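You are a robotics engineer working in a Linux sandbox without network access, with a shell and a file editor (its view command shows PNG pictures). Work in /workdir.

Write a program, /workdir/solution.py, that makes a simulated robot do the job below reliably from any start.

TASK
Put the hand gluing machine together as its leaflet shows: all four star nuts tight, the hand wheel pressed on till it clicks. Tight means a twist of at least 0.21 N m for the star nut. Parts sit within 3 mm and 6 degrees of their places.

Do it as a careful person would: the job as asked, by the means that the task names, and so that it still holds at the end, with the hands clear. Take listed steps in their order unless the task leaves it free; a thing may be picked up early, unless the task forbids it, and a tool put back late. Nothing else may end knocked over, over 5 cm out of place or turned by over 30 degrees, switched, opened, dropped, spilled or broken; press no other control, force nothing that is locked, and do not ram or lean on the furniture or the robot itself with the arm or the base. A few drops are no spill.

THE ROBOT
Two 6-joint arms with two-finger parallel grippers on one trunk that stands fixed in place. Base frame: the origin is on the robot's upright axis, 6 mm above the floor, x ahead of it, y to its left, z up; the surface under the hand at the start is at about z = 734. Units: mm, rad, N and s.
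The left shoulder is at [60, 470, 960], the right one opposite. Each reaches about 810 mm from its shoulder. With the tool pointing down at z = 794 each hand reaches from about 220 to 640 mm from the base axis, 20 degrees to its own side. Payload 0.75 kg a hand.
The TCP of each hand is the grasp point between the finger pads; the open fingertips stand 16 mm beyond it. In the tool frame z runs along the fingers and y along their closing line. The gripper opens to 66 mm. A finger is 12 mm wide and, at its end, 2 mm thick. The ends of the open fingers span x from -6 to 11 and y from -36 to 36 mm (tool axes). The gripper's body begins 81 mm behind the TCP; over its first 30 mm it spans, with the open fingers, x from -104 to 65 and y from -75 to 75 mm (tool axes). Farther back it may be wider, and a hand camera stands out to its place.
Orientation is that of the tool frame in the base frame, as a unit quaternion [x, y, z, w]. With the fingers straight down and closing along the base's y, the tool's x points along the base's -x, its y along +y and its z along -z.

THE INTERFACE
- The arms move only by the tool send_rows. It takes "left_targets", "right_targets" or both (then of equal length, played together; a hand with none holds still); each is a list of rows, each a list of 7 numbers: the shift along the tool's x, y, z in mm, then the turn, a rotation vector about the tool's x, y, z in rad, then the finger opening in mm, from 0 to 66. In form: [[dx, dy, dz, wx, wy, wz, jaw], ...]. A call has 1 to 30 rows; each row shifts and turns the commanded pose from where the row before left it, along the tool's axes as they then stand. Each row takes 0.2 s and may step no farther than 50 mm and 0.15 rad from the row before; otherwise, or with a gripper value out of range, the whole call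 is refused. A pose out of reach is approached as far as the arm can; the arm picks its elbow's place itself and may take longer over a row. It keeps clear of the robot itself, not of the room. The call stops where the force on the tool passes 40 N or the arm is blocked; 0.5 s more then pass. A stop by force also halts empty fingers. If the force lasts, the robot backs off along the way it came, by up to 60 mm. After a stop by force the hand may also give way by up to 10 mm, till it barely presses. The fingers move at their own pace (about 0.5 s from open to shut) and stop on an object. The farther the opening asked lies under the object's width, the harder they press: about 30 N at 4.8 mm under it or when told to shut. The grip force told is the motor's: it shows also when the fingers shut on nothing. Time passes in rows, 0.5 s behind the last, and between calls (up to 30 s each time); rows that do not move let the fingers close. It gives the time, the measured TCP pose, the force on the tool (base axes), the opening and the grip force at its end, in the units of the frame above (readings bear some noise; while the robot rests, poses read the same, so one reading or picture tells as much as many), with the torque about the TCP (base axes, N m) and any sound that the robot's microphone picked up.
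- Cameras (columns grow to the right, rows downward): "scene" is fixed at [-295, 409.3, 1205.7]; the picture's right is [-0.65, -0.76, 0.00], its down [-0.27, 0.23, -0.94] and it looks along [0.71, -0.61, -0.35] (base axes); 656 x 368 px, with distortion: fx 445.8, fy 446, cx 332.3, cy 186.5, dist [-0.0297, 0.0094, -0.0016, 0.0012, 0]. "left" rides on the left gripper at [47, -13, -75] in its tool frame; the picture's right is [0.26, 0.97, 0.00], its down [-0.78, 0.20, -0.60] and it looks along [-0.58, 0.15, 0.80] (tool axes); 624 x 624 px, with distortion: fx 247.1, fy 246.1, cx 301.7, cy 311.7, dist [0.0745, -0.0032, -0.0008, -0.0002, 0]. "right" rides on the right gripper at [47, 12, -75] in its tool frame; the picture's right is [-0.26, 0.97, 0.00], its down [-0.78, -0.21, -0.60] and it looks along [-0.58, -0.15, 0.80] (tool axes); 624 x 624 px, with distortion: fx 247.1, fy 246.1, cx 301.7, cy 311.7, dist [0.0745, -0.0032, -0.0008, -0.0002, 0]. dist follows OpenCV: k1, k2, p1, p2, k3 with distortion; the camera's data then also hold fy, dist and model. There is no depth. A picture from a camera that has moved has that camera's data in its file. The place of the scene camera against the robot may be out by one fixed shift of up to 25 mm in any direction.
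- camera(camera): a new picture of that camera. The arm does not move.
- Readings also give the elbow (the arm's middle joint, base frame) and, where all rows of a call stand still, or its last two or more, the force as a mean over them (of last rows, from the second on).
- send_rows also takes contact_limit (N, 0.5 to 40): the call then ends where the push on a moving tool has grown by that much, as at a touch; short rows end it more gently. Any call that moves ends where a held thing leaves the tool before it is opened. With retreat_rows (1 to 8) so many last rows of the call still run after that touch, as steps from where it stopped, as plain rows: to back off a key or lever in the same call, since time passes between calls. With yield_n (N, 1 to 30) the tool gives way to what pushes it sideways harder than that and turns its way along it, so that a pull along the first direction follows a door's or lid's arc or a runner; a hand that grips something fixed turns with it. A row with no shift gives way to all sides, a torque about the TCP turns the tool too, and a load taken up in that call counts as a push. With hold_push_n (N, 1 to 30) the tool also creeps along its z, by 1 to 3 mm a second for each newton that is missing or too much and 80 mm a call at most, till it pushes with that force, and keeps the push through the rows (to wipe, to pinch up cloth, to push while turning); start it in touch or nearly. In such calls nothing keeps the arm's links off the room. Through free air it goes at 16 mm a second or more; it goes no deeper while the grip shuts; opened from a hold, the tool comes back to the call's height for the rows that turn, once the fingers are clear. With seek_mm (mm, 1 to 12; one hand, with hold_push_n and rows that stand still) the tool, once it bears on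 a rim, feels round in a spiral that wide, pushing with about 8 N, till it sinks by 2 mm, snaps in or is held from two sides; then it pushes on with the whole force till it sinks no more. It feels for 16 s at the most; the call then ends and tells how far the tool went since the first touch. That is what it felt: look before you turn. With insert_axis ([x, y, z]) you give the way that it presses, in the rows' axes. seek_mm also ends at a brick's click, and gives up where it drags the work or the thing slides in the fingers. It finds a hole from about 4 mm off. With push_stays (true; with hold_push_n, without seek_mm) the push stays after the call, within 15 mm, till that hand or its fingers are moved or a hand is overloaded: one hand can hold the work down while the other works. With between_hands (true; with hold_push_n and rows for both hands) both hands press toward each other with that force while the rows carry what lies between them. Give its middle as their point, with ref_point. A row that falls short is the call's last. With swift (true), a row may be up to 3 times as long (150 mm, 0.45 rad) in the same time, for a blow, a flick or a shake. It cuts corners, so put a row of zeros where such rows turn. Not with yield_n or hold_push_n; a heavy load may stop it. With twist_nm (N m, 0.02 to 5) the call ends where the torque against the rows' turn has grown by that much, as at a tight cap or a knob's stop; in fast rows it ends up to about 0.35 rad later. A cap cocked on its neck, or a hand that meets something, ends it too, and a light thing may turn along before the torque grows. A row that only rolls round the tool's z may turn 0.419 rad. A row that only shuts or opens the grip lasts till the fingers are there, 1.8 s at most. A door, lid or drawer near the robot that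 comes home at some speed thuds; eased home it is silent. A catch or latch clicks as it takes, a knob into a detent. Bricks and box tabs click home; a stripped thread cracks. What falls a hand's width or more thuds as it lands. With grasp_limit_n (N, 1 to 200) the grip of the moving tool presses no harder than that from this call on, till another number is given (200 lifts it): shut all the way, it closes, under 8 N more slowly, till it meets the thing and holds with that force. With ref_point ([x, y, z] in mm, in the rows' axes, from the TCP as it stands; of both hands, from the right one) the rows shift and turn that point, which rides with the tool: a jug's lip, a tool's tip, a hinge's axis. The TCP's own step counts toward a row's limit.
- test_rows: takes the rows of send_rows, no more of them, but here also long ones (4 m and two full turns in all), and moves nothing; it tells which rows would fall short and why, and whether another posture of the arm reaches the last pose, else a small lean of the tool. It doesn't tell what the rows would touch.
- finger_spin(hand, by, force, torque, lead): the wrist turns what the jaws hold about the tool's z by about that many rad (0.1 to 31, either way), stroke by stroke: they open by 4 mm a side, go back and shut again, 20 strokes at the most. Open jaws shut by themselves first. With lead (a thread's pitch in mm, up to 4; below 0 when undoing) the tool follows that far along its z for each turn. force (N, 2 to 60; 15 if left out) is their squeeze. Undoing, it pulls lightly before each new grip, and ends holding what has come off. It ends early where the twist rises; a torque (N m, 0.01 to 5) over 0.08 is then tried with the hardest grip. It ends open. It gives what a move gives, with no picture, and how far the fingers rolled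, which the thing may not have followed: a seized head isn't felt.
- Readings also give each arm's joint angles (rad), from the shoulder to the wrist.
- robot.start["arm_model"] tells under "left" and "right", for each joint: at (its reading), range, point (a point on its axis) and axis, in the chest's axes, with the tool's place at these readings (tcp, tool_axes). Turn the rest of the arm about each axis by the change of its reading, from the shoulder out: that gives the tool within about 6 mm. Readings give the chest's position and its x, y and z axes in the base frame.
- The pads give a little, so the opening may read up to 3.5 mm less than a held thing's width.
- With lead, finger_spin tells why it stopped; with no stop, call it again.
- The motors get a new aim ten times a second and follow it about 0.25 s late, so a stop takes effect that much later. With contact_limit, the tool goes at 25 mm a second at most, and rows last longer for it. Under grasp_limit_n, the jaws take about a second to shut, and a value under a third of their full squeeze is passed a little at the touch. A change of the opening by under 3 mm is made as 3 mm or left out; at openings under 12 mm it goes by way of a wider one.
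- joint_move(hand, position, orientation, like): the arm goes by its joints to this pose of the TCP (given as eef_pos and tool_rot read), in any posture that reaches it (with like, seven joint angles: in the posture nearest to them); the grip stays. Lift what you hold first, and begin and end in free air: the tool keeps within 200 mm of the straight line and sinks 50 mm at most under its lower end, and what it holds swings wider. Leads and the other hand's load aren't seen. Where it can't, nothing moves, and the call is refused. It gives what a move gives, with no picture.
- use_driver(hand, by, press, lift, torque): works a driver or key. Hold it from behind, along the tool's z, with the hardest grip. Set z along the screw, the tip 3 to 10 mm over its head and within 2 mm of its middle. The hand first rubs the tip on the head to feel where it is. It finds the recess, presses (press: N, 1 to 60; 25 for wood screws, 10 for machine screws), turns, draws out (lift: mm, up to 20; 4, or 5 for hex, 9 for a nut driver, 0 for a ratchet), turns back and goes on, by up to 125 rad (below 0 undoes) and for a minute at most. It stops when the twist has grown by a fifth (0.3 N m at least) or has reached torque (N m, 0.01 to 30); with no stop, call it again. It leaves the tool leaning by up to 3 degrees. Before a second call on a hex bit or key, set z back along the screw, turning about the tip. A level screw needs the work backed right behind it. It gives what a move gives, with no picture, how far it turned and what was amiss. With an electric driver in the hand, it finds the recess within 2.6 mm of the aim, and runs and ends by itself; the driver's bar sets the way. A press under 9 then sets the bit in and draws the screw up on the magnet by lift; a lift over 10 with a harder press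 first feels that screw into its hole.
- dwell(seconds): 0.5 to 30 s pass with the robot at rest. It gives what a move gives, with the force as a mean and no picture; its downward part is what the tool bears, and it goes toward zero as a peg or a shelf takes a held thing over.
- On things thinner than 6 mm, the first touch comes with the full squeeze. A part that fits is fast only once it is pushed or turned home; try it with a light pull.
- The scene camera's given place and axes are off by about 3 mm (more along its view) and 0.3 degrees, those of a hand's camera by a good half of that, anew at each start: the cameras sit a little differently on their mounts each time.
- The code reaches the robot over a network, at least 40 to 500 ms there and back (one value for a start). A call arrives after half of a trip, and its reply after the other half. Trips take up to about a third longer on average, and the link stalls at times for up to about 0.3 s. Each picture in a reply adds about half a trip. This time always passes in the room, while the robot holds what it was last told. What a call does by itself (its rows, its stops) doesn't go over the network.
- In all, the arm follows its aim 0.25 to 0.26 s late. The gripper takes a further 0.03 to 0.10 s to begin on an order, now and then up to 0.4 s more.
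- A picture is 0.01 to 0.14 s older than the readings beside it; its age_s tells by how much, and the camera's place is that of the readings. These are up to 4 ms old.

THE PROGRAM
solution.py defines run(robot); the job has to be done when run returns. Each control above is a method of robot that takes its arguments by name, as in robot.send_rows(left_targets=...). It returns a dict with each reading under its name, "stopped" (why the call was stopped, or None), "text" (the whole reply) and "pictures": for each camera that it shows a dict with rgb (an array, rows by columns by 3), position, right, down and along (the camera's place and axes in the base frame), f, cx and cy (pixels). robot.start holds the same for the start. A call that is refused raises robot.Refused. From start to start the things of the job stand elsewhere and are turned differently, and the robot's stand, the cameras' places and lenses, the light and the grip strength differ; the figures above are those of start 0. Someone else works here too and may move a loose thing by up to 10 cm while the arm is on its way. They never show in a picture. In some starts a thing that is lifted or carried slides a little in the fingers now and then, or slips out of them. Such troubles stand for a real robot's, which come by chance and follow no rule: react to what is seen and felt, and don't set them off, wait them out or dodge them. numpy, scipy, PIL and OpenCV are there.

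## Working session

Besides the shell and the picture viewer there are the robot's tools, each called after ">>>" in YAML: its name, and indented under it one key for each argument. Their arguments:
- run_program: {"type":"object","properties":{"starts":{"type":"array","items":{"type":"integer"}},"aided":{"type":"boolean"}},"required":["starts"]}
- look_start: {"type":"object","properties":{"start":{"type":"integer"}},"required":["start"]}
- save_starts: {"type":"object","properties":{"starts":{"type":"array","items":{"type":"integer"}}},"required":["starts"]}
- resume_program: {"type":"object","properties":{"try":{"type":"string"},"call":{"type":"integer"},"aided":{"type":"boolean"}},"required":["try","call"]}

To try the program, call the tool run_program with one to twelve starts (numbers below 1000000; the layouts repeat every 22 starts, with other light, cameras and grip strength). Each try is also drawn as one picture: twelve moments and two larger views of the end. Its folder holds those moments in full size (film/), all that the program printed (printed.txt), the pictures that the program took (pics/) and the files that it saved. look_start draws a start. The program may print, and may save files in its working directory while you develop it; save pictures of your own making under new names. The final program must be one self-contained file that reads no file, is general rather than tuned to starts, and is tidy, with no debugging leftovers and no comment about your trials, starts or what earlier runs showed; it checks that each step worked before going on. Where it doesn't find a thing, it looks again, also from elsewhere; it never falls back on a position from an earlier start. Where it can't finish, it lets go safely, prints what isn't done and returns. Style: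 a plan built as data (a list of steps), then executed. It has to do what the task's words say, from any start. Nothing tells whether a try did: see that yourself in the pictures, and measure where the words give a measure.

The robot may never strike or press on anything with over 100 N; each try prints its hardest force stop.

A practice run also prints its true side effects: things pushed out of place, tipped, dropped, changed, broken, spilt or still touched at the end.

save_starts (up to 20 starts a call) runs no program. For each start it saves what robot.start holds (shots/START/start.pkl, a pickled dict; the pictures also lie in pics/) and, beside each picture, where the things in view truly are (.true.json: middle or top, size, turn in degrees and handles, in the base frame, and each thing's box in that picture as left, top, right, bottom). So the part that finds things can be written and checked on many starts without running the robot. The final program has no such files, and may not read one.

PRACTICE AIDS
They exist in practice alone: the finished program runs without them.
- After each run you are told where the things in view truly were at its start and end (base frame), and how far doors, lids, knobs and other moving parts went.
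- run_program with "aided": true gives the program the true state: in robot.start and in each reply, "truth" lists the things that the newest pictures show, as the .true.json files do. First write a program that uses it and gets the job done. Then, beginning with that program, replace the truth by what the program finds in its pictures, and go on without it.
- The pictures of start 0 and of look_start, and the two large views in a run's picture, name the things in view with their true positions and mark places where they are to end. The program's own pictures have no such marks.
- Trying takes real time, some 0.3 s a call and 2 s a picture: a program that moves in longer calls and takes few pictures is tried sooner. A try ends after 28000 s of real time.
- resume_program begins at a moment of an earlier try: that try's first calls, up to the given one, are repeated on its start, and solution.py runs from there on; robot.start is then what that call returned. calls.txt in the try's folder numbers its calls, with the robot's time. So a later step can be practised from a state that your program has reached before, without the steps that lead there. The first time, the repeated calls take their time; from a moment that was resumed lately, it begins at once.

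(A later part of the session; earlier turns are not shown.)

```bash
cd /workdir; cat src/a_base.py src/b_geom.py src/c_arm.py
```

```text
"""Puts the hand gluing machine together, step by step as its leaflet shows.

The arms first calibrate themselves on their own pictures.  Every thing is then found and
measured by fitting a model of it to the pictures, and the steps of PLAN are carried out,
each one checked before the next begins.  Units: mm, rad, N, s.
"""
import contextlib
import functools
import itertools
import operator
from dataclasses import dataclass

import cv2
import numpy as np
from scipy.ndimage import gaussian_filter
from scipy.spatial import ConvexHull
from scipy.spatial.transform import Rotation

X, Y, Z = np.eye(3)
DEG = np.pi / 180
OPEN = 66.0
FULL_GRIP = 200


LOG = [False]  #DEV
def log(*a):  #DEV
    if LOG[0]: print(*a, flush=True)  #DEV
class Trouble(Exception):
    """Something did not go as planned; the step may be tried again."""


# ---------------------------------------------------------------- poses

def rot(vector):
    return Rotation.from_rotvec(np.array(vector, float)).as_matrix()


def rotvec(matrix):
    return Rotation.from_matrix(matrix[..., :3, :3].copy()).as_rotvec()


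def pose(place=(0, 0, 0), turn=(0, 0, 0)):
    """A 4 x 4 pose from a place and a rotation vector or matrix."""
    turn = np.asarray(turn, float)
    result = np.eye(4)
    result[:3, :3] = turn if turn.ndim == 2 else rot(turn)
    result[:3, 3] = place
    return result


def inv(a):
    return np.linalg.inv(a)


def apply(a, points):
    return np.asarray(points) @ a[:3, :3].T + a[:3, 3]


def norm(v):
    return np.sqrt(np.einsum("...i,...i", v, v))


def unit(v):
    return v / np.maximum(norm(v), 1e-9)[..., None]


def swing(a, b):
    """The shortest turn that takes unit vector a to b."""
    return rot(unit(np.cross(a + [1e-7, 2e-7, 3e-7], b)) * np.arccos(np.clip(a @ b, -1, 1)))


def shifted(a, by):
    return pose(by) @ a


def heading(v):
    return np.arctan2(v[..., 1], v[..., 0])


def wrap(angle):
    return (angle + np.pi) % (2 * np.pi) - np.pi


def between(a, b, share):
    """The pose that share of the way from a to b."""
    return pose(a[:3, 3] + share * (b[:3, 3] - a[:3, 3]), a[:3, :3] @ rot(share * rotvec(inv(a) @ b)))


def difference(a, b):
    """The shift and the turn that take pose b to pose a, in the axes that both are given in."""
    return np.concatenate([a[..., :3, 3] - b[:3, 3], rotvec(a[..., :3, :3] @ b[:3, :3].T)], -1)


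def pointing_down(yaw, pitch=0.0, roll=0.0):
    """Tool axes: fingers down, turned by yaw, then swung forward by pitch and sideways by roll."""
    return rot(yaw * Z) @ rot(-pitch * Y) @ rot(roll * X) @ np.diag([-1.0, 1, -1])


# ---------------------------------------------------------------- kinematics

class Chain:
    """One arm's joints and camera, corrected by the errors that calibration finds."""

    JOINTS = [0, 1, 3, 4, 5, 6]

    def __init__(self, start, name):
        model = start["arm_model"][name]
        points = np.array(model["point"])
        self.sign = np.sign(model["axis"][0][2])
        self.shoulder = points[1] + np.round(start["chest position"])
        self.upper, self.fore = norm(points[3] - points[1]), norm(points[5] - points[3])
        self.hand = norm(model["tcp"] - points[5])
        self.crank = model["at"][3] - np.arccos(unit(points[3] - points[1]) @ unit(points[5] - points[3]))
        self.range = np.array(model["range"])[self.JOINTS]
        self.mount = inv(read_tool(start, name)) @ read_camera(start["pictures"][name])
        self.strength = 17.3    # the moment that the shoulder is trusted to lift
        self.correct(np.zeros(18))

    def correct(self, errors):
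        """Takes the six joints' offsets, then shift and turn of the camera, then those of the arm's foot."""
        self.errors, self.offset = errors, errors[:6]
        self.camera = shifted(self.mount, errors[6:9]) @ pose(turn=errors[9:12])
        self.foot = pose(self.shoulder + errors[12:15], errors[15:])

    def links(self, q):
        """Elbow, wrist and tool pose for joint readings q (one set or many)."""
        q = (q + self.offset)[..., None]
        waist = self.foot[:3, :3] @ rot(self.sign * q[..., 0, :] * Z)
        elbow = self.foot[:3, 3] + self.upper * (waist @ rot((q[..., 1, :] + self.crank) * Y))[..., 2]
        axes = waist @ rot((q[..., 1, :] + q[..., 2, :]) * Y)
        wrist = elbow + self.fore * axes[..., 2]
        axes = axes @ rot(self.sign * q[..., 3, :] * Z) @ rot(q[..., 4, :] * Y) @ rot(self.sign * q[..., 5, :] * Z)
        tool = np.zeros(axes.shape[:-2] + (4, 4))
        tool[..., :3, :3], tool[..., :3, 3], tool[..., 3, 3] = axes, wrist + self.hand * axes[..., 2], 1
        return elbow, wrist, tool

    def forward(self, q):
        return self.links(q)[2]

    def moment(self, q, weight):
        """About how hard the arm and a weight in its hand bear on the shoulder (N m)."""
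        elbow, wrist, tool = self.links(q)
        return [12, 17.6, 4 + weight] @ norm((np.array([elbow, wrist, tool[..., :3, 3]]) - self.shoulder)[..., :2]) / 1000

    def slopes(self, q, point):
        """The pose of a point of the tool, and how it shifts and turns with each joint."""
        place, *moved = self.forward(q + 1e-5 * np.eye(7, 6, -1)) @ pose(point)
        return place, difference(np.array(moved), place).T * 1e5

    def leaning(self, tool):
        """The tool's pose, leaned as far as it takes to bring the wrist within the arm's reach."""
        reach, longest = tool[:3, 3] - self.foot[:3, 3], 0.984 * (self.upper + self.fore)
        allowed = np.arccos(np.clip((reach @ reach + self.hand ** 2 - longest ** 2) / (2 * norm(reach) * self.hand), -1, 1))
        lean = max(np.arccos(tool[:3, 2] @ unit(reach)) - allowed, 0)
        return pose(tool[:3, 3], rot(lean * unit(np.cross(tool[:3, 2], reach))) @ tool[:3, :3])

    def inverse(self, tool):
        """Joint readings for tool poses (one or many), and the room left to the nearest limit (rad)."""
        tool = inv(self.foot) @ tool
        reach = tool[..., :3, 3] - self.hand * tool[..., :3, 2]
        cosine = (norm(reach) ** 2 - self.upper ** 2 - self.fore ** 2) / (2 * self.upper * self.fore)
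        bend = np.arccos(np.clip(cosine, -1, 1))
        lean = np.arctan2(norm(reach[..., :2]), reach[..., 2])
        lean = lean - np.arctan2(self.fore * np.sin(bend), self.upper + self.fore * np.cos(bend))
        waist = heading(reach)
        arm = rot(waist[..., None] * Z) @ rot((lean + bend)[..., None] * Y)
        w = np.swapaxes(arm, -1, -2) @ tool[..., :3, :3]
        q = np.stack([self.sign * waist, lean - self.crank, bend + self.crank,
                      self.sign * np.arctan2(w[..., 1, 2], w[..., 0, 2]), np.arccos(np.clip(w[..., 2, 2], -1, 1)),
                      self.sign * np.arctan2(w[..., 2, 1], -w[..., 2, 0])], -1) - self.offset
        room = (np.minimum(q - self.range[:, 0], self.range[:, 1] - q) - [0.08, 0.025, 0.08, 0.08, 0.08, 0.15]).min(-1)
        flexion = q[..., 4] + min(self.offset[4], 0)
        return q, np.min([room, bend - 0.36, flexion - 0.13, 1.75 - abs(q[..., 3]), 1.9 - abs(waist)], axis=0)


def read_tool(reply, name):
    return pose(reply[name + "_eef_pos"], Rotation.from_quat(reply[name + "_tool_rot"]).as_matrix())


# ---------------------------------------------------------------- pictures

def read_camera(data):
    axes = np.column_stack([data["right"], data["down"], data["along"]])
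    return pose(data["position"], Rotation.from_matrix(axes).as_matrix())


class Picture:
    """A hand camera's picture, with the posture and the opening at which it was taken."""

    TONES = 20 * np.sqrt(np.arange(256, dtype=np.float32) + 10)

    def __init__(self, data, chain, angles, opening):
        self.rgb = np.ascontiguousarray(data["rgb"])
        self.focal, self.middle = np.array([data["f"], data["fy"]]), np.array([data["cx"], data["cy"]])
        self.dist = np.array(data["dist"], float)
        self.chain, self.angles, self.opening = chain, angles, opening
        self.place()

    def place(self, correction=np.eye(4)):
        self.tool = correction @ self.chain.forward(self.angles)
        self.pose = self.tool @ self.chain.camera
        self.eye = self.pose[:3, 3]

    def project(self, points):
        """Pixels of points; those far out of view come out at (-99, -99)."""
        local = (points - self.eye) @ self.pose[:3, :3]
        depth = np.maximum(local[..., 2], 1e-3)
        x, y = local[..., 0] / depth, local[..., 1] / depth
        k1, k2, p1, p2 = self.dist[:4]
        r = x * x + y * y
        gain = 1 + r * (k1 + r * k2)
        pixels = np.stack([x * gain + 2 * p1 * x * y + p2 * (r + 2 * x * x),
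                           y * gain + 2 * p2 * x * y + p1 * (r + 2 * y * y)], -1) * self.focal + self.middle
        return np.where((r < 4)[..., None], pixels, -99)

    def inside(self, pixels, border=3):
        return ((pixels > border) & (pixels < np.array(self.rgb.shape[1::-1]) - 1 - border)).all(-1)

    def gradients(self, pixels):
        """Colour gradients along columns and rows at an array of pixels, with dark tones stretched."""
        low = np.clip(pixels[:, [0, -1]].min((0, 1)) - 4, 0, np.array(self.rgb.shape[1::-1]) - 8).astype(int)
        high = np.maximum(pixels[:, [0, -1]].max((0, 1)) + 6, low + 8).astype(int)
        tones = cv2.GaussianBlur(cv2.LUT(self.rgb[low[1]:high[1], low[0]:high[0]], self.TONES), (0, 0), 0.6)
        return [sample(cv2.Scharr(tones, -1, dx, 1 - dx, scale=1 / 32), pixels - low) for dx in (1, 0)]

    def edge_distances(self):
        """For each of eight directions, how far each pixel lies from the nearest edge that runs that way."""
        tones = cv2.GaussianBlur(cv2.LUT(self.rgb, self.TONES), (0, 0), 0.8)
        gx, gy = (cv2.Scharr(tones, -1, dx, 1 - dx) for dx in (1, 0))
        plain = cv2.Canny(gx.astype(np.int16), gy.astype(np.int16), 70, 150, L2gradient=True) == 0
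        twice = np.arctan2(-2 * (gx * gy).sum(-1), (gy ** 2 - gx ** 2).sum(-1))
        return np.array([cv2.distanceTransform(np.uint8(plain | (np.cos(twice - k * np.pi / 4) < 0.7)), cv2.DIST_L2, 3)
                         for k in range(8)])

    def rays(self, pixels):
        """Unit directions of pixels in the camera's own axes."""
        matrix = np.array([[self.focal[0], 0, self.middle[0]], [0, self.focal[1], self.middle[1]], [0, 0, 1]])
        flat = cv2.undistortPointsIter(np.array(pixels, float).reshape(-1, 1, 2), matrix, self.dist,
                                       None, None, (cv2.TERM_CRITERIA_COUNT, 30, 0))[:, 0]
        return unit(np.column_stack([flat, np.ones(len(flat))]))


def sample(image, pixels):
    """The image's values at a two-dimensional array of pixels."""
    return cv2.remap(image, pixels.astype(np.float32), None, cv2.INTER_LINEAR)
from a_base import *
# ---------------------------------------------------------------- shapes

DIRECTIONS = np.array([rot(2.4 * n * Z) @ [np.sqrt(1 - z * z), 0, z] for n, z in enumerate(np.linspace(-1, 1, 240))])


class Shape:
    """A union of convex solids, each given by its corners, with round holes (middle, normal, radius)."""

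    def __init__(self, solids, holes=(), step=2.0):
        self.solids, self.corners = solids, np.vstack(solids)
        self.low, self.high = self.corners.min(0), self.corners.max(0)
        self.middle = (self.low + self.high) / 2
        self.radius = norm(self.corners - self.middle).max()
        hulls = [ConvexHull(solid) for solid in solids]
        faces = [np.unique(hull.equations.round(4), axis=0) for hull in hulls]
        self.faces = np.vstack(faces)
        self.first = np.cumsum([0] + [len(f) for f in faces[:-1]])
        edges = np.concatenate([self.hull_edges(hull, step) for hull in hulls])
        point, _, one, other = edges.transpose(1, 0, 2)
        free = (self.distance(point + 0.3 * one - 0.1 * other) > 0) & (self.distance(point + 0.3 * other - 0.1 * one) > 0)
        self.edges = np.concatenate([edges[free]] + [self.hole_edges(*hole) for hole in holes])
        self.cloud = thinned(np.vstack([self.corners, point]), 4.0)

    @staticmethod
    def hull_edges(hull, step):
        """Samples along a solid's edges: point, direction, and the normals of the two faces that meet."""
        found = []
        for i, k in itertools.product(range(len(hull.simplices)), range(3)):
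            one, other = hull.equations[[i, hull.neighbors[i, k]], :3]
            if hull.neighbors[i, k] > i and one @ other < 0.995:
                a, b = hull.points[np.delete(hull.simplices[i], k)]
                count = max(1, int(norm(b - a) / step))
                found += [(a + (b - a) * (n + 0.5) / count, unit(b - a), one, other) for n in range(count)]
        return np.array(found)

    @staticmethod
    def hole_edges(middle, normal, radius):
        spokes = rot(np.outer(np.arange(24) * 15 * DEG, normal)) @ X
        return np.array([(middle + radius * s, np.cross(normal, s), normal, normal) for s in spokes])

    def distance(self, points):
        """How far points lie outside the shape, at the least; negative inside."""
        heights = points @ self.faces[:, :3].T + self.faces[:, 3]
        return np.maximum.reduceat(heights, self.first, axis=-1).min(-1)

    def hides(self, eye, points):
        """Whether the shape stands between the eye and each of the points."""
        at_eye = self.faces[:, :3] @ eye + self.faces[:, 3]
        rate = (points - eye) @ self.faces[:, :3].T + 1e-9
        cross = -at_eye / rate
        enter = np.maximum.reduceat(np.where(rate < 0, cross, 0), self.first, axis=1)
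        leave = np.minimum.reduceat(np.where(rate > 0, cross, 1), self.first, axis=1)
        return (enter < leave).any(1)

    def outline(self, eye):
        """The edges that show from the eye: points, directions and outward directions."""
        point, along, one, other = self.edges.transpose(1, 0, 2)
        view = unit(eye - point)
        front, back = (view * one).sum(1), (view * other).sum(1)
        fold = (one * other).sum(1)
        keep = (front * back < 0) | ((np.minimum(front, back) > 0.12) & ((fold < 0.6) | (fold > 0.999)))
        return point[keep], along[keep], unit(one + other)[keep]

    def aspects(self):
        """For each of DIRECTIONS, points on the edges that show, points a little along them, and points inside."""
        found = []
        for eye in self.middle + (130 + self.radius) * DIRECTIONS:
            point, along, outward = self.outline(eye)
            weight = np.cumsum(~self.hides(eye, point + 0.6 * outward) * norm(np.cross(along, unit(eye - point))))
            point, along = (a[np.searchsorted(weight, np.linspace(0.01, 0.99, 48) * weight[-1])] for a in (point, along))
            found.append((point, point + along, 0.85 * point + 0.15 * self.middle))
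        return np.array(found)


def thinned(points, cell):
    return points[np.unique(np.floor(points / cell), axis=0, return_index=True)[1]]


def box(x, y, z):
    """Corners of a box; each side is a pair of bounds or a half width."""
< truncated lines 328-364 >
..., (-133, -96)),
        stacked(((-104, -92), 24, -96), ((-116, -37), 24, -117), ((-78, -37), 24, -137)),
        stacked(((47,), 26, -69), ((47, 65), 26, -78), ((20, 55), 26, -92))]
WRIST = [box((-36, 12), 26, (-168, -133)), box((-20, 15), 27, (-212, -168))]
FOREARM = [box(20, 30, (-440, -195))]


@functools.cache
def hand_shape(opening, with_body=True):
    return Shape(finger_solids(opening) + (BODY if with_body else []), step=8.0)


# ---------------------------------------------------------------- fitting models to pictures

def in_sight(picture, points, screens):
    """Which points show in the picture, behind neither its own fingers nor a (shape, pose) of screens."""
    seen = picture.inside(picture.project(points))
    for shape, place in [(hand_shape(round(picture.opening - 2.5), False), picture.tool), *screens]:
        local, eye = apply(inv(place), points), apply(inv(place), picture.eye)
        near = seen & (norm(np.cross(unit(local - eye), shape.middle - eye)) < shape.radius)
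        if near.any():
            seen[near] = ~shape.hides(eye, local[near])
    return seen


def free_view(picture, margin):
    """A mask of the pixels that lie at least `margin` pixels from the hand's own fingers."""
    mask = np.ones(picture.rgb.shape[:2], np.uint8)
    mask[-35:] = 0
    for finger in finger_solids(picture.opening):
        points = np.concatenate([np.linspace(a, b, 12) for a, b in itertools.combinations(finger, 2)])
        pixels = picture.project(apply(picture.tool, points))
        cv2.fillConvexPoly(mask, cv2.convexHull(pixels[pixels[:, 0] != -99].astype(np.int32)), 0)
    return cv2.erode(mask, np.ones((2 * margin + 1, 2 * margin + 1)))


def shown_edges(picture, shape, place, screens):
    """Points and directions of those edges of a placed shape that the picture should show."""
    point, along, outward = shape.outline(apply(inv(place), picture.eye))
    seen = in_sight(picture, apply(place, point + 0.6 * outward), [(shape, place), *screens])
    return point[seen], along[seen]


def edge_matches(picture, shape, place, screens, reach):
    """Looks across each edge of the placed shape for edges in the picture, up to `reach` mm away.

    Returns for each edge sample how its pixel moves across the edge with a shift and a turn of
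    the shape, pixels per mm, and the offsets and strengths of the picture's edges beside it.
    """
    point, along = shown_edges(picture, shape, place, screens)
    if len(point) < 8:
        return None
    pixel = picture.project(apply(place, point))
    moves = np.stack([picture.project(apply(place, point + 0.1 * axis)) - pixel for axis in (X, Y, Z)], -1) * 10
    tangent = np.einsum("nij,nj->ni", moves, along)
    scale = np.sqrt((moves ** 2).sum((1, 2)) / 2)
    weight = np.minimum(norm(tangent) / scale, 1)
    tangent = unit(tangent)
    normal = tangent[:, ::-1] * [1, -1]
    slope = np.einsum("ni,nij->nj", normal, moves)
    span = min(reach * np.median(scale) + 2, 25)
    steps = np.arange(-span, span + 0.1, 0.5)
    strip = pixel[:, None] + steps[:, None] * normal[:, None]
    gx, gy = picture.gradients(strip)
    across = norm(gx * normal[:, :1, None] + gy * normal[:, 1:, None])
    aside = norm(gx * tangent[:, :1, None] + gy * tangent[:, 1:, None])
    before, here, after = across[:, :-2], across[:, 1:-1], across[:, 2:]
    peak = (here > before) & (here >= after) & (here > 1.5 * aside[:, 1:-1]) & picture.inside(strip[:, 1:-1])
    offset = steps[1:-1] + 0.25 * (after - before) / np.maximum(2 * here - before - after, 1e-6)
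    strength = peak * here ** 2 / (here ** 2 + 25)
    best = np.argsort(-strength, axis=1)[:, :6]
    return (np.hstack([slope, np.cross(point - shape.middle, slope)]), scale, weight,
            np.take_along_axis(offset * peak, best, 1), np.take_along_axis(strength, best, 1))


def moved_by(shape, place, change):
    """The pose after a shift and a turn about the shape's middle, in the shape's own axes."""
    return place @ pose(shape.middle + change[:3], change[3:]) @ pose(-shape.middle)


def fit(shape, place, pictures, slack, axes=None, screens=(), reach=3.0, prior=None):
    """Fits a shape's pose to the edges in the pictures; returns it with a score from 0 to 1.

    `slack` tells how far the pose may well lie from `prior`, as shifts and turns in `axes`.
    """
    prior = place if prior is None else prior
    axes = pose(apply(prior, shape.middle)) if axes is None else axes

    def strain(candidate):
        error = inv(axes) @ candidate @ inv(prior) @ axes
        return np.r_[error[:3, 3], rotvec(error)] / slack

    score = 0.0
    for span in (reach, max(reach / 3, 1.0), 0.8):
        matches = [m for m in (edge_matches(p, shape, place, screens, span) for p in pictures) if m]
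        if not matches:
            return place, 0.0
        slopes, scale, weight, offset, strength = (np.concatenate(m) for m in zip(*matches))
        pull = strain(place)
        spring = np.column_stack([strain(moved_by(shape, place, 1e-4 * e)) - pull for e in np.eye(6)]) * 1e4
        change = np.zeros(6)
        for share in np.geomspace(0.7, 0.15, 10):
            width = np.maximum(share * span * scale, 0.7)[:, None]
            belief = strength * np.exp(-0.5 * ((offset - (slopes @ change)[:, None]) / width) ** 2)
            aim = (belief * offset).sum(1) / (belief.sum(1) + 1e-9)
            trust = weight * belief.sum(1) / (belief.sum(1) + 0.5) / np.maximum(width[:, 0], 1.2) ** 2
            change = np.linalg.solve((slopes.T * trust) @ slopes + spring.T @ spring,
                                     slopes.T @ (trust * aim) - spring.T @ pull)
        miss = (offset - (slopes @ change)[:, None]) / np.maximum(0.5 * scale, 0.9)[:, None]
        score = weight @ (strength * np.exp(-0.5 * miss ** 2)).max(1) / (weight.sum() + 3)
        place = moved_by(shape, place, change)
    return place, score


def support(shape, found, pictures, screens):
    """How much speaks for a fitted pose and score: the more of the shape shows, the more a good score counts."""
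    place, score = found
    return (score - 0.35) * sum(len(shown_edges(picture, shape, place, screens)[0]) for picture in pictures) ** 0.7


def best_fit(shape, guesses, pictures, slack, axes=None, screens=(), **options):
    """Of the fits from several guesses, the one with the most support."""
    fits = (fit(shape, guess, pictures, slack, axes, screens, **options) for guess in guesses)
    return max(fits, key=lambda found: support(shape, found, pictures, screens))
from b_geom import *
# ---------------------------------------------------------------- moving an arm

STIFFNESS = np.array([155, 160, 160, 75, 75, 20])   # of the joints, in N m per rad


class Stopped(Trouble):
    """The robot ended a move early."""


class Arm:
    """Moves one arm along joint paths, leading each joint by what sag and friction make it trail."""

    def __init__(self, robot, name):
        self.robot, self.name = robot, name
        self.nominal, self.chain = Chain(robot.start, name), Chain(robot.start, name)
        self.aim, self.adrift = read_tool(robot.start, name), False
        self.opening, self.weight, self.sounds = OPEN, 0.0, ""
        self.bias, self.way = np.zeros(6), np.zeros(6)
        self.read(robot.start)
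        self.goal = self.angles

    def read(self, reply):
        self.reply = reply
        rough = np.array(reply[self.name + "_joint angles"])[Chain.JOINTS]
        tool, slopes = self.nominal.slopes(rough, np.zeros(3))
        weights = np.array([20, 20, 20, 1700, 1700, 1700])
        error = difference(read_tool(reply, self.name), tool) * weights
        self.angles = rough + np.linalg.lstsq(np.vstack([slopes * weights[:, None], 1700 * np.eye(6)]), np.r_[error, np.zeros(6)])[0]
        self.tool = self.chain.forward(self.angles)
        self.width = reply[self.name + "_grip_width"]
        self.sounds += str(reply.get("heard") or "")
        self.heard = [l for l in reply["text"].split("\n") if not l.startswith(("t:", "left_", "right_", "chest", "left joints", "right joints"))] or ""  #DEV

    def picture(self):
        data = self.robot.camera(camera=self.name)["pictures"][self.name]
        angles = self.nominal.inverse(read_camera(data) @ inv(self.chain.mount))[0]
        return Picture(data, self.chain, angles, self.width)

    def give(self, q, force):
        """How far the joints yield to a force at the fingers."""
        return force @ self.nominal.slopes(q, 10 * Z)[1][:3] / 1000 / STIFFNESS

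    def lead(self, q):
        """How far the command has to lie ahead of posture q, given the ways that the joints last moved."""
        reach = norm((self.nominal.links(q)[1] - self.nominal.shoulder)[:2])
        sag = np.array([0, reach / 25 - 2.5, 1, 4, 2, -3])
        play = np.array([0.6, 3.5 + reach / 32, 6.5, 1.2, 1, 0.8])
        return 1e-3 * (self.way * play - sag) + (self.give(q, self.weight * Z) if self.weight else 0)

    def regain_aim(self):
        """In free air, makes the commanded pose known again after the robot has changed it."""
        if self.adrift:
            self.read(self.robot.joint_move(hand=self.name, position=self.aim[:3, 3].tolist(),
                                            orientation=Rotation.from_matrix(self.aim[:3, :3]).as_quat().tolist(),
                                            like=list(self.reply[self.name + "_joint angles"])))
            self.goal, self.adrift = self.angles, False

    def send(self, aims, rest=0, **options):
        """Sends the rows that take the commanded pose through the aims, and `rest` still ones."""
        poses = [self.aim]
        for aim in aims:
            last = poses[-1]
            change = abs(difference(inv(last) @ aim, np.eye(4)))
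            rolls_only = change[:5].max() < 1e-6
            count = int(max(norm(change[:3]) / 48, norm(change[3:]) / (0.41 if rolls_only else 0.145))) + 1
            poses += [between(last, aim, (n + 1) / count) for n in range(count)]
        poses += poses[-1:] * rest
        rows = [[*difference(inv(a) @ b, np.eye(4)).round(7).tolist(), float(self.opening)] for a, b in zip(poses, poses[1:])]
        for first in range(0, len(rows), 30):
            self.read(self.robot.send_rows(**{self.name + "_targets": rows[first:first + 30]}, **options))
            if self.reply["stopped"]:
                self.aim, self.goal, self.adrift = read_tool(self.reply, self.name), self.angles, True
                log("   STOP", self.reply["stopped"], self.reply[self.name + "_force"], self.width, self.tool[:3, 3])  #DEV
                raise Stopped(f"the {self.name} arm was stopped: {self.reply['stopped']}")
            self.adrift |= "out of reach" in self.reply["text"]
        self.aim = poses[-1]
        self.adrift |= norm(self.aim[:3, 3] - self.reply[self.name + "_eef_pos"]) > 72

    def follow(self, path, free=True, rest=0, **options):
        """Goes through postures, a row each.  In free air it learns how far the joints end up off them."""
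        aims = []
        for goal in path:
            self.way = np.clip(self.way + (goal - self.goal) / 6e-4, -1, 1)
            self.goal = goal
            aims.append(goal + self.lead(goal))
        aims = self.nominal.forward(np.clip(aims, *self.nominal.range.T))
        aims[:, :3, :3], aims[:, :3, 3] = rot(-self.bias[3:]) @ aims[:, :3, :3], aims[:, :3, 3] - self.bias[:3]
        self.send(aims, rest, **options)
        log("      >", len(path), self.miss() * [1, 1, 1, 1e3, 1e3, 1e3], "F", np.array(self.reply[self.name + "_force"]), "w", self.width, self.heard)  #DEV
        if free:
            self.learn()

    def miss(self):
        return difference(*self.nominal.forward(np.array([self.angles, self.goal])))

    def learn(self):
        """Takes the present miss as one that later moves are to make up for."""
        limit = np.repeat([10, 0.04], 3)
        self.adrift |= norm(self.miss()[:3]) > 20
        self.bias, self.goal = np.clip(self.bias + self.miss(), -limit, limit), self.angles

    def paced(self, postures, speed):
        """Rows along a chain of postures, easing in and out, at about `speed` mm a row at most.

        Near the end of its strength the shoulder only creeps upward, and gets the time for that.
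        """
        postures = np.array(postures)
        tools = self.chain.forward(postures)
        turns = np.maximum(norm(rotvec(inv(tools[:-1]) @ tools[1:])), 0.7 * abs(np.diff(postures, axis=0)).max(1))
        reserve = np.maximum(18.5 - self.chain.moment(postures, self.weight), 0.2)
        reserve = np.minimum(reserve[1:], reserve[:-1])
        creep = -np.diff(postures[:, 1]) * (reserve < 2.2) * 175 / reserve
        lengths = np.max([norm(np.diff(tools[:, :3, 3], axis=0)), 280 * turns, speed * creep], axis=0)
        lengths = np.r_[0, np.cumsum(lengths + 1e-6)]
        count = int(lengths[-1] / speed + min(lengths[-1] / 6, 2)) + 1
        rates = np.minimum(np.minimum(np.arange(count), np.arange(count)[::-1]) + 1, 3)
        marks = np.cumsum(rates) / rates.sum() * lengths[-1]
        return np.column_stack([np.interp(marks, lengths, column) for column in postures.T])

    def line(self, target, speed=15, **options):
        """Moves the tool straight to a pose."""
        start = self.chain.forward(self.goal)
        postures = self.chain.inverse(np.array([between(start, target, share) for share in np.linspace(0, 1, 8)]))[0]
        self.follow(self.paced(postures, speed), **options)

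    def settle(self, target, point, tolerance, tries=6):
        """Nudges the joints till a point of the tool is where the target pose has it, within (x, y, z) mm.

        The shoulder and the elbow, which stick, are left alone where the other joints will do.
        """
        weights = 1 / np.r_[tolerance, [0.012 + 0.012 * min(tolerance)] * 3]
        for _ in range(tries):
            place, slopes = self.chain.slopes(self.angles, point)
            error = difference(target @ pose(point), place) * weights
            log("    settle", error / weights * [1, 1, 1, 1e3, 1e3, 1e3])  #DEV
            if norm(error[:3]) < 1 and norm(error[3:]) < 1.5:
                break
            options = []
            for held in ([], [1], [2], [1, 2]):
                used = slopes * weights[:, None]
                used[:, held] = 0
                step = np.linalg.solve(used.T @ used + 400 * np.eye(6), used.T @ error)
                options.append((norm(used @ step - error) ** 2 + (step * self.way < 0)[1:3] @ [0.4, 0.2] - 0.03 * len(held), step))
            self.follow([self.angles + min(options, key=operator.itemgetter(0))[1]])

    def open(self, opening):
        self.opening = min(opening, OPEN)
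        self.send([], 2)
        self.weight = 0.0

    def shut(self, force=FULL_GRIP):
        """Shuts the fingers.  A thing that gives way in them can end the first call."""
        self.opening = 0
        try:
            self.send([], 2, grasp_limit_n=force)
        except Stopped:
            self.send([], 2)
```

```bash
cd /workdir; sed -n 76,125p src/b_geom.py; cat src/d_calib.py src/e_models.py
```

```text
def thinned(points, cell):
    return points[np.unique(np.floor(points / cell), axis=0, return_index=True)[1]]


def box(x, y, z):
    """Corners of a box; each side is a pair of bounds or a half width."""
    return np.array(list(itertools.product(*[(-v, v) if np.isscalar(v) else v for v in (x, y, z)])), float)


def turned(profile, x=0.0, y=0.0, sides=20):
    """Corners of an upright round solid from (height, radius) pairs."""
    angles = np.arange(sides) * 2 * np.pi / sides
    return np.array([(x + r * np.cos(a), y + r * np.sin(a), z) for z, r in profile for a in angles])


def along_y(profile, sides=24):
    return turned(profile, sides=sides)[:, [0, 2, 1]]


def stacked(*levels):
    """Corners of a solid from rectangles (x bounds, y bounds, height)."""
    return np.vstack([box(x, y, (z,)) for x, y, z in levels])


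def mirrored(solid, axes):
    """The solid and its mirror images across the named axes."""
    return [solid * [sx, sy, 1] for sx in ((1, -1) if "x" in axes else (1,)) for sy in ((1, -1) if "y" in axes else (1,))]


def lobes(count, inner, outer, low, high):
    """The solids of a star-shaped knob."""
    half = np.pi / count
    lobe = np.array([(r * np.cos(a), r * np.sin(a), z) for z in (low, high)
                     for a, r in ((0, -1), (-half, inner), (-half / 5, outer), (half / 5, outer), (half, inner))])
    return [lobe @ rot(2 * half * k * Z).T for k in range(count)]


def finger_solids(opening):
    finger = stacked(((-0.5, 9.5), (0, 2), 16), ((-21, 23), (5, 26), -35), ((-28, 29), (7, 29), -52), (20, (7, 30), -78))
    return mirrored(finger + opening / 2 * Y, "y")


BODY = [np.vstack([box(16, 75, (-97, -76)), box((-38, 22), 20, (-97, -84))]), box((-38, 17), 17, (-133, -96)),
        stacked(((-104, -92), 24, -96), ((-116, -37), 24, -117), ((-78, -37), 24, -137)),
        stacked(((47,), 26, -69), ((47, 65), 26, -78), ((20, 55), 26, -92))]
WRIST = [box((-36, 12), 26, (-168, -133)), box((-20, 15), 27, (-212, -168))]
FOREARM = [box(20, 30, (-440, -195))]


from c_arm import *
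# ---------------------------------------------------------------- calibration

def features(picture):
    """Rays and descriptors of the picture's distinct spots, away from the hand's own fingers."""
    finder = cv2.SIFT_create(1800, contrastThreshold=0.012, enable_precise_upscale=True)
    spots, looks = finder.detectAndCompute(cv2.cvtColor(picture.rgb, cv2.COLOR_RGB2GRAY), free_view(picture, 22))
    if len(spots) < 2:
        return np.zeros((0, 3)), np.zeros((0, 128), np.float32)
    return picture.rays([spot.pt for spot in spots]), np.sqrt(looks / looks.sum(1, keepdims=True))


def matched(pictures, found, tolerance):
    """Pairs of rays that show the same spot: the two pictures' numbers and the two rays."""
    numbers, rays = [], []
    for i, j in itertools.combinations(range(len(pictures)), 2):
        a, b = (found[k][0] @ pictures[k].pose[:3, :3].T for k in (i, j))
        base = pictures[j].eye - pictures[i].eye
        if norm(base) < 50 or min(len(a), len(b)) < 2:
            continue
        alike = found[i][1] @ found[j][1].T
        alike *= abs(unit(np.cross(base, a)).astype(np.float32) @ b.T.astype(np.float32)) < max(tolerance, 0.1)
        rows, best = np.arange(len(a)), alike.argmax(1)
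        first = alike[rows, best]
        mutual = first >= alike.max(0)[best]
        alike[rows, best] = 0
        good = mutual & (first > 0.85) & (1 - first < 0.5 * (1 - alike.max(1)))
        good &= (abs((unit(np.cross(base, a)) * b[best]).sum(1)) < tolerance) & ((a - b[best]) @ unit(base) > 0.03)
        if good.sum() >= 8:
            numbers += [(i, j)] * good.sum()
            rays.append(np.stack([found[i][0][good], found[j][0][best[good]]], 1))
    if not rays:
        raise Trouble("the pictures have nothing in common")
    return np.array(numbers), np.concatenate(rays)


def calibrate(chains, pictures):
    """Finds the joints' offsets and the cameras' true seats, so that all pictures agree with each other.

    Returns the spots that the pictures have in common, as points in the room.
    """
    usual = np.tile([0.008] * 3 + [0.045] * 3 + [2.5] * 3 + [0.003] * 3 + [2.5] * 3 + [0.005] * 3, len(chains))
    found = [features(picture) for picture in pictures]

    def sight_lines(x):
        for chain, errors in zip(chains, (x * usual).reshape(len(chains), -1)):
            chain.correct(errors)
        for picture in pictures:
            picture.place()
        poses = np.array([picture.pose for picture in pictures])[numbers]
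        a, b = np.einsum("nkij,nkj->kni", poses[..., :3, :3], rays)
        return poses[:, 0, :3, 3], poses[:, 1, :3, 3] - poses[:, 0, :3, 3], a, b

    def misses(x):
        _, base, a, b = sight_lines(x)
        return 250 * (np.cross(base, a) * b).sum(1) / np.hypot(norm(np.cross(base, a)), norm(np.cross(base, b)))

    x = np.concatenate([chain.errors for chain in chains]) / usual
    for tolerance, widths in ((0.2, np.geomspace(15, 0.7, 14)), (0.015, np.geomspace(1.5, 0.5, 12))):
        numbers, rays = matched(pictures, found, tolerance)
        _, pair, counts = np.unique(numbers, axis=0, return_inverse=True, return_counts=True)
        for width in widths:
            miss = misses(x)
            slopes = np.column_stack([misses(x + 1e-3 * e) - miss for e in np.eye(len(x))]) * 1e3
            trust = 1 / (1 + counts[pair] / 80) / (1 + (miss / width) ** 2 / 4) ** 2 / width ** 2
            x = x - np.linalg.solve((slopes.T * trust) @ slopes + np.eye(len(x)), slopes.T @ (trust * miss) + x)
        miss = misses(x)
    if (abs(miss) < 0.5).mean() < 0.5:
        raise Trouble("the arms could not be calibrated")
    eye, base, a, b = sight_lines(x)
    across = np.cross(a, b)
    depth = (np.cross(base, b) * across).sum(1) / (across ** 2).sum(1)
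    calibrate.info = len(miss), np.median(abs(miss)), np.bincount(numbers[abs(miss) < 1].ravel())  #DEV
    return (eye + depth[:, None] * a)[(abs(miss) < 0.6) & (norm(across) > 0.15)]
from d_calib import *
# ---------------------------------------------------------------- the machine and its parts
# In each model x runs from the machine's front to its back, y along the rollers and z up.

def frame_shape():
    def pin(x, y):
        return turned([(71, 3.9), (81, 3.9), (84, 2.5)], x, y, 12)

    post = stacked(((13.5, 50.1), (77.05, 90.85), 9.6), ((13.5, 40.6), (77.05, 90.85), 138.1),
                   ((17.2, 40.6), (78.95, 88.95), 142.2))
    fourfold = [post, turned([(141, 3.7), (165.3, 3.7), (166.3, 2.9)], 29, 84, 12), box((30.6, 36.7), (50.2, 62), (9, 19))]
    twofold = [box(14, (77.05, 90.85), (9, 25.8)), box((-67.5, -40.6), (38.4, 51.4), (9, 72.1)), pin(-54, 45),
               box((40.5, 67.6), (21.6, 34.4), (9, 72.1)), pin(54, 28)]
    return Shape([box(79, 109, (0, 10.6))] + [s for solid in fourfold for s in mirrored(solid, "xy")]
                 + [s for solid in twofold for s in mirrored(solid, "y")], step=3.0)


def block_shape():
    def horn(x, y):
        return stacked(((3.5, x), y, 28.3), ((6.4, x), y, 31.4), ((6.4, x), y, 38.2), ((7.9, x), y, 41))

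    flange = (7.65, 11.4)
    return Shape([box(12.9, 8.1, (0.5, 28.4))] + mirrored(box(17.7, flange, (0.5, 28.4)), "y")
                 + mirrored(horn(17.7, flange), "xy") + mirrored(horn(12.9, 8.1), "x"))


def roller_solids(end):
    return [along_y([(-63.7, 20), (63.7, 20)]), along_y([(-72, 4.9), (-69.3, 8), (69.3, 8), (72, 4.9)]),
            along_y([(-end, 3.9), (1.5 - end, 4.9), (97.8, 4.9)])]


def comb_shape():
    teeth = [np.vstack([box((-34,), (y - 1.3, y + 1.3), (0, 3.8)), box((-23.1,), (y - 4, y + 4), (0, 3.8))])
             for y in np.arange(-60, 61, 8)]
    return Shape([box((-23.2, 23), 64, (0, 3.8)), box((8.5, 19.6), 15.6, (1, 17.7))] + teeth,
                 [(np.array([0, y, 3.8]), Z, 4.3) for y in (-28, 28)])


@dataclass(eq=False)
class Kind:
    """A sort of part: its looks, its symmetry, how it is supplied and where it can be pinched."""

    name: str
    count: int
    shape: Shape
    colour: list
    pinches: list       # each a point between the pads, the closing line, the width there and a handicap
    folds: int = 1      # it fits in this many ways round its z
    rolls: int = 1      # and in this many round its y
    raised: float = 0   # height of its origin over the bench, as supplied
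    holder: tuple = ()  # the solids of what it is supplied on
    proof: float = 0.5  # the score of a fit that proves it is there
    grip: float = FULL_GRIP
    weight: float = 0

    def turns(self):
        """The turns after which it fits just as well."""
        pivot = self.shape.middle * Z
        return np.array([pose(pivot, 2 * np.pi * k / self.folds * Z) @ pose(turn=2 * np.pi * n / self.rolls * Y) @ pose(-pivot)
                         for k in range(self.folds) for n in range(self.rolls)])

    def rests(self):
        """The different poses in which it lies firmly on a level top, the most upright one first."""
        faces = ConvexHull(self.shape.corners).equations
        centre = np.average([s.mean(0) for s in self.shape.solids], 0, [ConvexHull(s).volume for s in self.shape.solids])
        heights, found = -(faces[:, :3] @ centre + faces[:, 3]), []
        for face, height in zip(faces, heights):
            rest = pose(-face[3] * Z, swing(-face[:3], Z))
            plumbs = centre + height * (face[:3] + 0.12 * np.vstack([rest[:2, :3], -rest[:2, :3]]))
            firm = (plumbs @ faces[:, :3].T + faces[:, 3]).max() < 0.01
            if firm and all((self.turns[:, :3, :3] @ rest[2, :3] @ other[2, :3]).max() < 0.99 for other in found):
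                found.append(rest)
        return sorted(found, key=lambda rest: -self.uprightness(rest))

    def uprightness(self, place):
        return (place @ self.turns)[:, 2, 2].max()


def pinches(axes, width, xs=(0,), ys=(0,), zs=(0,), handicap=0.0):
    """Pinches on a grid of points; the farther from the first of them, the less they are liked."""
    points = np.array(list(itertools.product(xs, ys, zs)), float)
    return [(point, axis, width, handicap + 0.04 * norm(point - points[0])) for axis in axes for point in points]


GREEN, YELLOW, RED, GREY = [0], [1], [2], [3]
ASIDE, FINELY = (sorted(range(-30, 31, step), key=abs) for step in (10, 5))
CRADLE = (*mirrored(box(62, (76, 92), (-27, 4)), "y"), box(11, 78, (-27, -20)))
BATTENS = (box(30, 45, (-12, 0)),)
PLATFORM = box((-150, 180), 610, (772, 835))
LEAFLET_WIDTH, LEAFLET_HEIGHT = 420, 275

FRAME = frame_shape()
TROUGH = Kind("trough", 1, Shape(mirrored(box((27.4, 29.8), 69.7, (0, 35.7)), "x")
                                 + mirrored(box(29.8, (67.3, 69.7), (0, 35.7)), "y") + [box(29, 69, (0, 2))]),
              GREY, pinches([X], 59.6, ys=FINELY, zs=[31]) + pinches([X], 2.6, [28.5], FINELY, (28, 30), 0.5)
              + pinches([Y], 2.6, (0, -10, 10), [68.5], [27], 6), folds=2)
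COMB = Kind("stripper comb", 1, comb_shape(), GREY,
            pinches([X], 11, [14], (0, -8, 8), (12, 14.5)) + pinches([Y], 31.2, [14], zs=(12, 14.5), handicap=1),
            raised=12, holder=BATTENS)
RUBBER = Kind("rubber roller", 1, Shape(roller_solids(97.8)), RED, pinches([X], 40, ys=ASIDE),
              folds=2, rolls=24, raised=27, holder=CRADLE, weight=2.5)
PLATE = Kind("feed plate", 1, Shape([box((-23, 34), 63.9, (0, 4.1))] + mirrored(box((-23, 22), (59.4, 63.9), (4, 17.7)), "y"),
                                    [(np.array([0, y, 4.1]), Z, 4.3) for y in (-45, 45)]),
             RED, pinches([Y], 4.5, (0, -8, -16), [-61.6], [12]) + pinches([Y], 4.5, (0, -8, -16), [61.6], [12]),
             raised=12, holder=BATTENS)
STEEL = Kind("steel roller", 1, Shape(roller_solids(123.7) + [along_y([(-97, 4.9), (-99.7, 8), (-102.8, 8)])]),
             GREY, pinches([X], 40, ys=FINELY), rolls=24, raised=27, holder=CRADLE, proof=0.48, weight=5)
BAR = Kind("bridge bar", 2, Shape([np.vstack([box(42.9, 7, (0, 9.6)), box(38.9, 11, (0, 9.6))])],
                                  [(np.array([x, 0, z]), way, 4.6) for x in (-29, 29) for z, way in ((0, -Z), (9.6, Z))]),
           GREEN, pinches([Y], 22, ASIDE, zs=(6.5, 8)), folds=2, rolls=2, proof=0.58)
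SPRING = Kind("rubber spring", 2, Shape([turned([(0.5, 8.95), (15.3, 8.95)], sides=24)], [(0.8 * Z, -Z, 4.45), (15 * Z, Z, 4.45)]),
              YELLOW, pinches([X], 18, zs=(9, 12)), folds=24, rolls=2, grip=5)
BLOCK = Kind("bearing block", 4, block_shape(), YELLOW,
             pinches([Y], 22.8, (0, -9, 9), zs=(23, 14)) + pinches([X], 35.4, ys=(-8, 8), zs=(22, 32), handicap=1),
             folds=2, proof=0.42)
WHEEL = Kind("hand wheel", 1, Shape([s[:, [0, 2, 1]] for s in lobes(12, 23.8, 27.7, -7, 7)] + [along_y([(0, 12), (15, 12)])],
                                    [(-7 * Y, -Y, 5.4), (15 * Y, Y, 5.4)]),
             GREY + YELLOW, pinches([X], 55.4), rolls=12, raised=34, holder=(box(34, 15, (-34, -15)),), proof=0.37)
PAD = Kind("pressure pad", 2, Shape([box(12.9, 8.1, (0, 17.6)), turned([(17, 4.1), (24, 4.1), (27, 2.6)], sides=12)]
                                    + mirrored(box(17.7, (7.65, 11.4), (0, 17.6)), "y")),
           GREY, pinches([Y], 22.8, (0, -9, 9), zs=(9, 13)) + pinches([X], 35.4, ys=(-8, 8), zs=[11], handicap=1),
           folds=2)
NUT = Kind("star nut", 4, Shape(lobes(7, 13, 14.9, 6.4, 18) + [turned([(0, 8.4), (7, 8.4)])], [(18 * Z, Z, 4.15)]),
           GREY, pinches([X], 29, zs=(10, 14)), folds=7, proof=0.55)
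KINDS = [TROUGH, COMB, RUBBER, PLATE, STEEL, BAR, SPRING, BLOCK, WHEEL, PAD, NUT]


@dataclass
class Step:
    """One part to be fitted.  Places are in the axes of the machine's frame."""

    where: str
    kind: Kind
    seat: tuple
    entry: float            # how far from its seat the part first meets what guides it
    start: float            # how far from its seat the straight way in begins
    drops: tuple            # how far from its seat the hand may let go; the first is best
    aside: float = 0        # its shift along x while it passes the rollers
    play: float = 2.6       # how far off its seat it may end along y
    shuts_in: bool = False  # from this step on the machine is in the way of parts behind it
    way: tuple = (0, 0, 1)  # the direction that it comes from
    drive: str = ""         # how it is driven home, if it does not slide there by itself

    @property
    def caught(self):
        """Within this distance of the seat the part is safely in its guide."""
        return max(self.drops[0] + 4, min(self.entry - 10, 62))


SIDES = (("left", 84), ("right", -84))
PLAN = [
    *[Step(f"low in the {side} slot", BLOCK, (0, y, 25.2), 117, 152, (0, 10, 20, 30, 40, 50, 60)) for side, y in SIDES],
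    Step("between its locators", TROUGH, (0, 0, 11.4), 8, 88, (0, 4), play=1.4),
    Step("in the lower blocks", STEEL, (0, 0, 58.7), 13, 125, (0, 6)),
    *[Step(f"high in the {side} slot", BLOCK, (0, y, 66.2), 76, 111, (0, 7, 14, 20)) for side, y in SIDES],
    Step("in the upper blocks", RUBBER, (0, 0, 99.7), 13, 84, (0, 6), shuts_in=True),
    *[Step(f"in the {side} slot", PAD, (0, y, 107), 35, 70, (0, 7, 14)) for side, y in SIDES],
    *[Step(f"on the {side} pad", SPRING, (0, y, 125), 9, 52, (0, 3)) for side, y in SIDES],
    *[Step(f"on the {side} studs", BAR, (0, y, 142), 24.5, 40, (0, 6)) for side, y in SIDES],
    *[Step(f"tight on the {end} {side} stud", NUT, (x, y, 152), 14.5, 34, (8.6,), drive="screw")
      for side, y in SIDES for end, x in (("rear", 29), ("front", -29))],
    Step("on the rear pins", COMB, (54, 0, 72), 12, 65, (0, 4, 7, 10, 13, 16, 19, 22, 25), aside=5),
    Step("on the front pins", PLATE, (-54, 0, 72), 12, 65, (0, 4, 7), aside=-5),
    Step("clicked onto the shaft", WHEEL, (0, -117, 58.7), 22, 35, (4,), way=(0, -1, 0), drive="press"),
]
```

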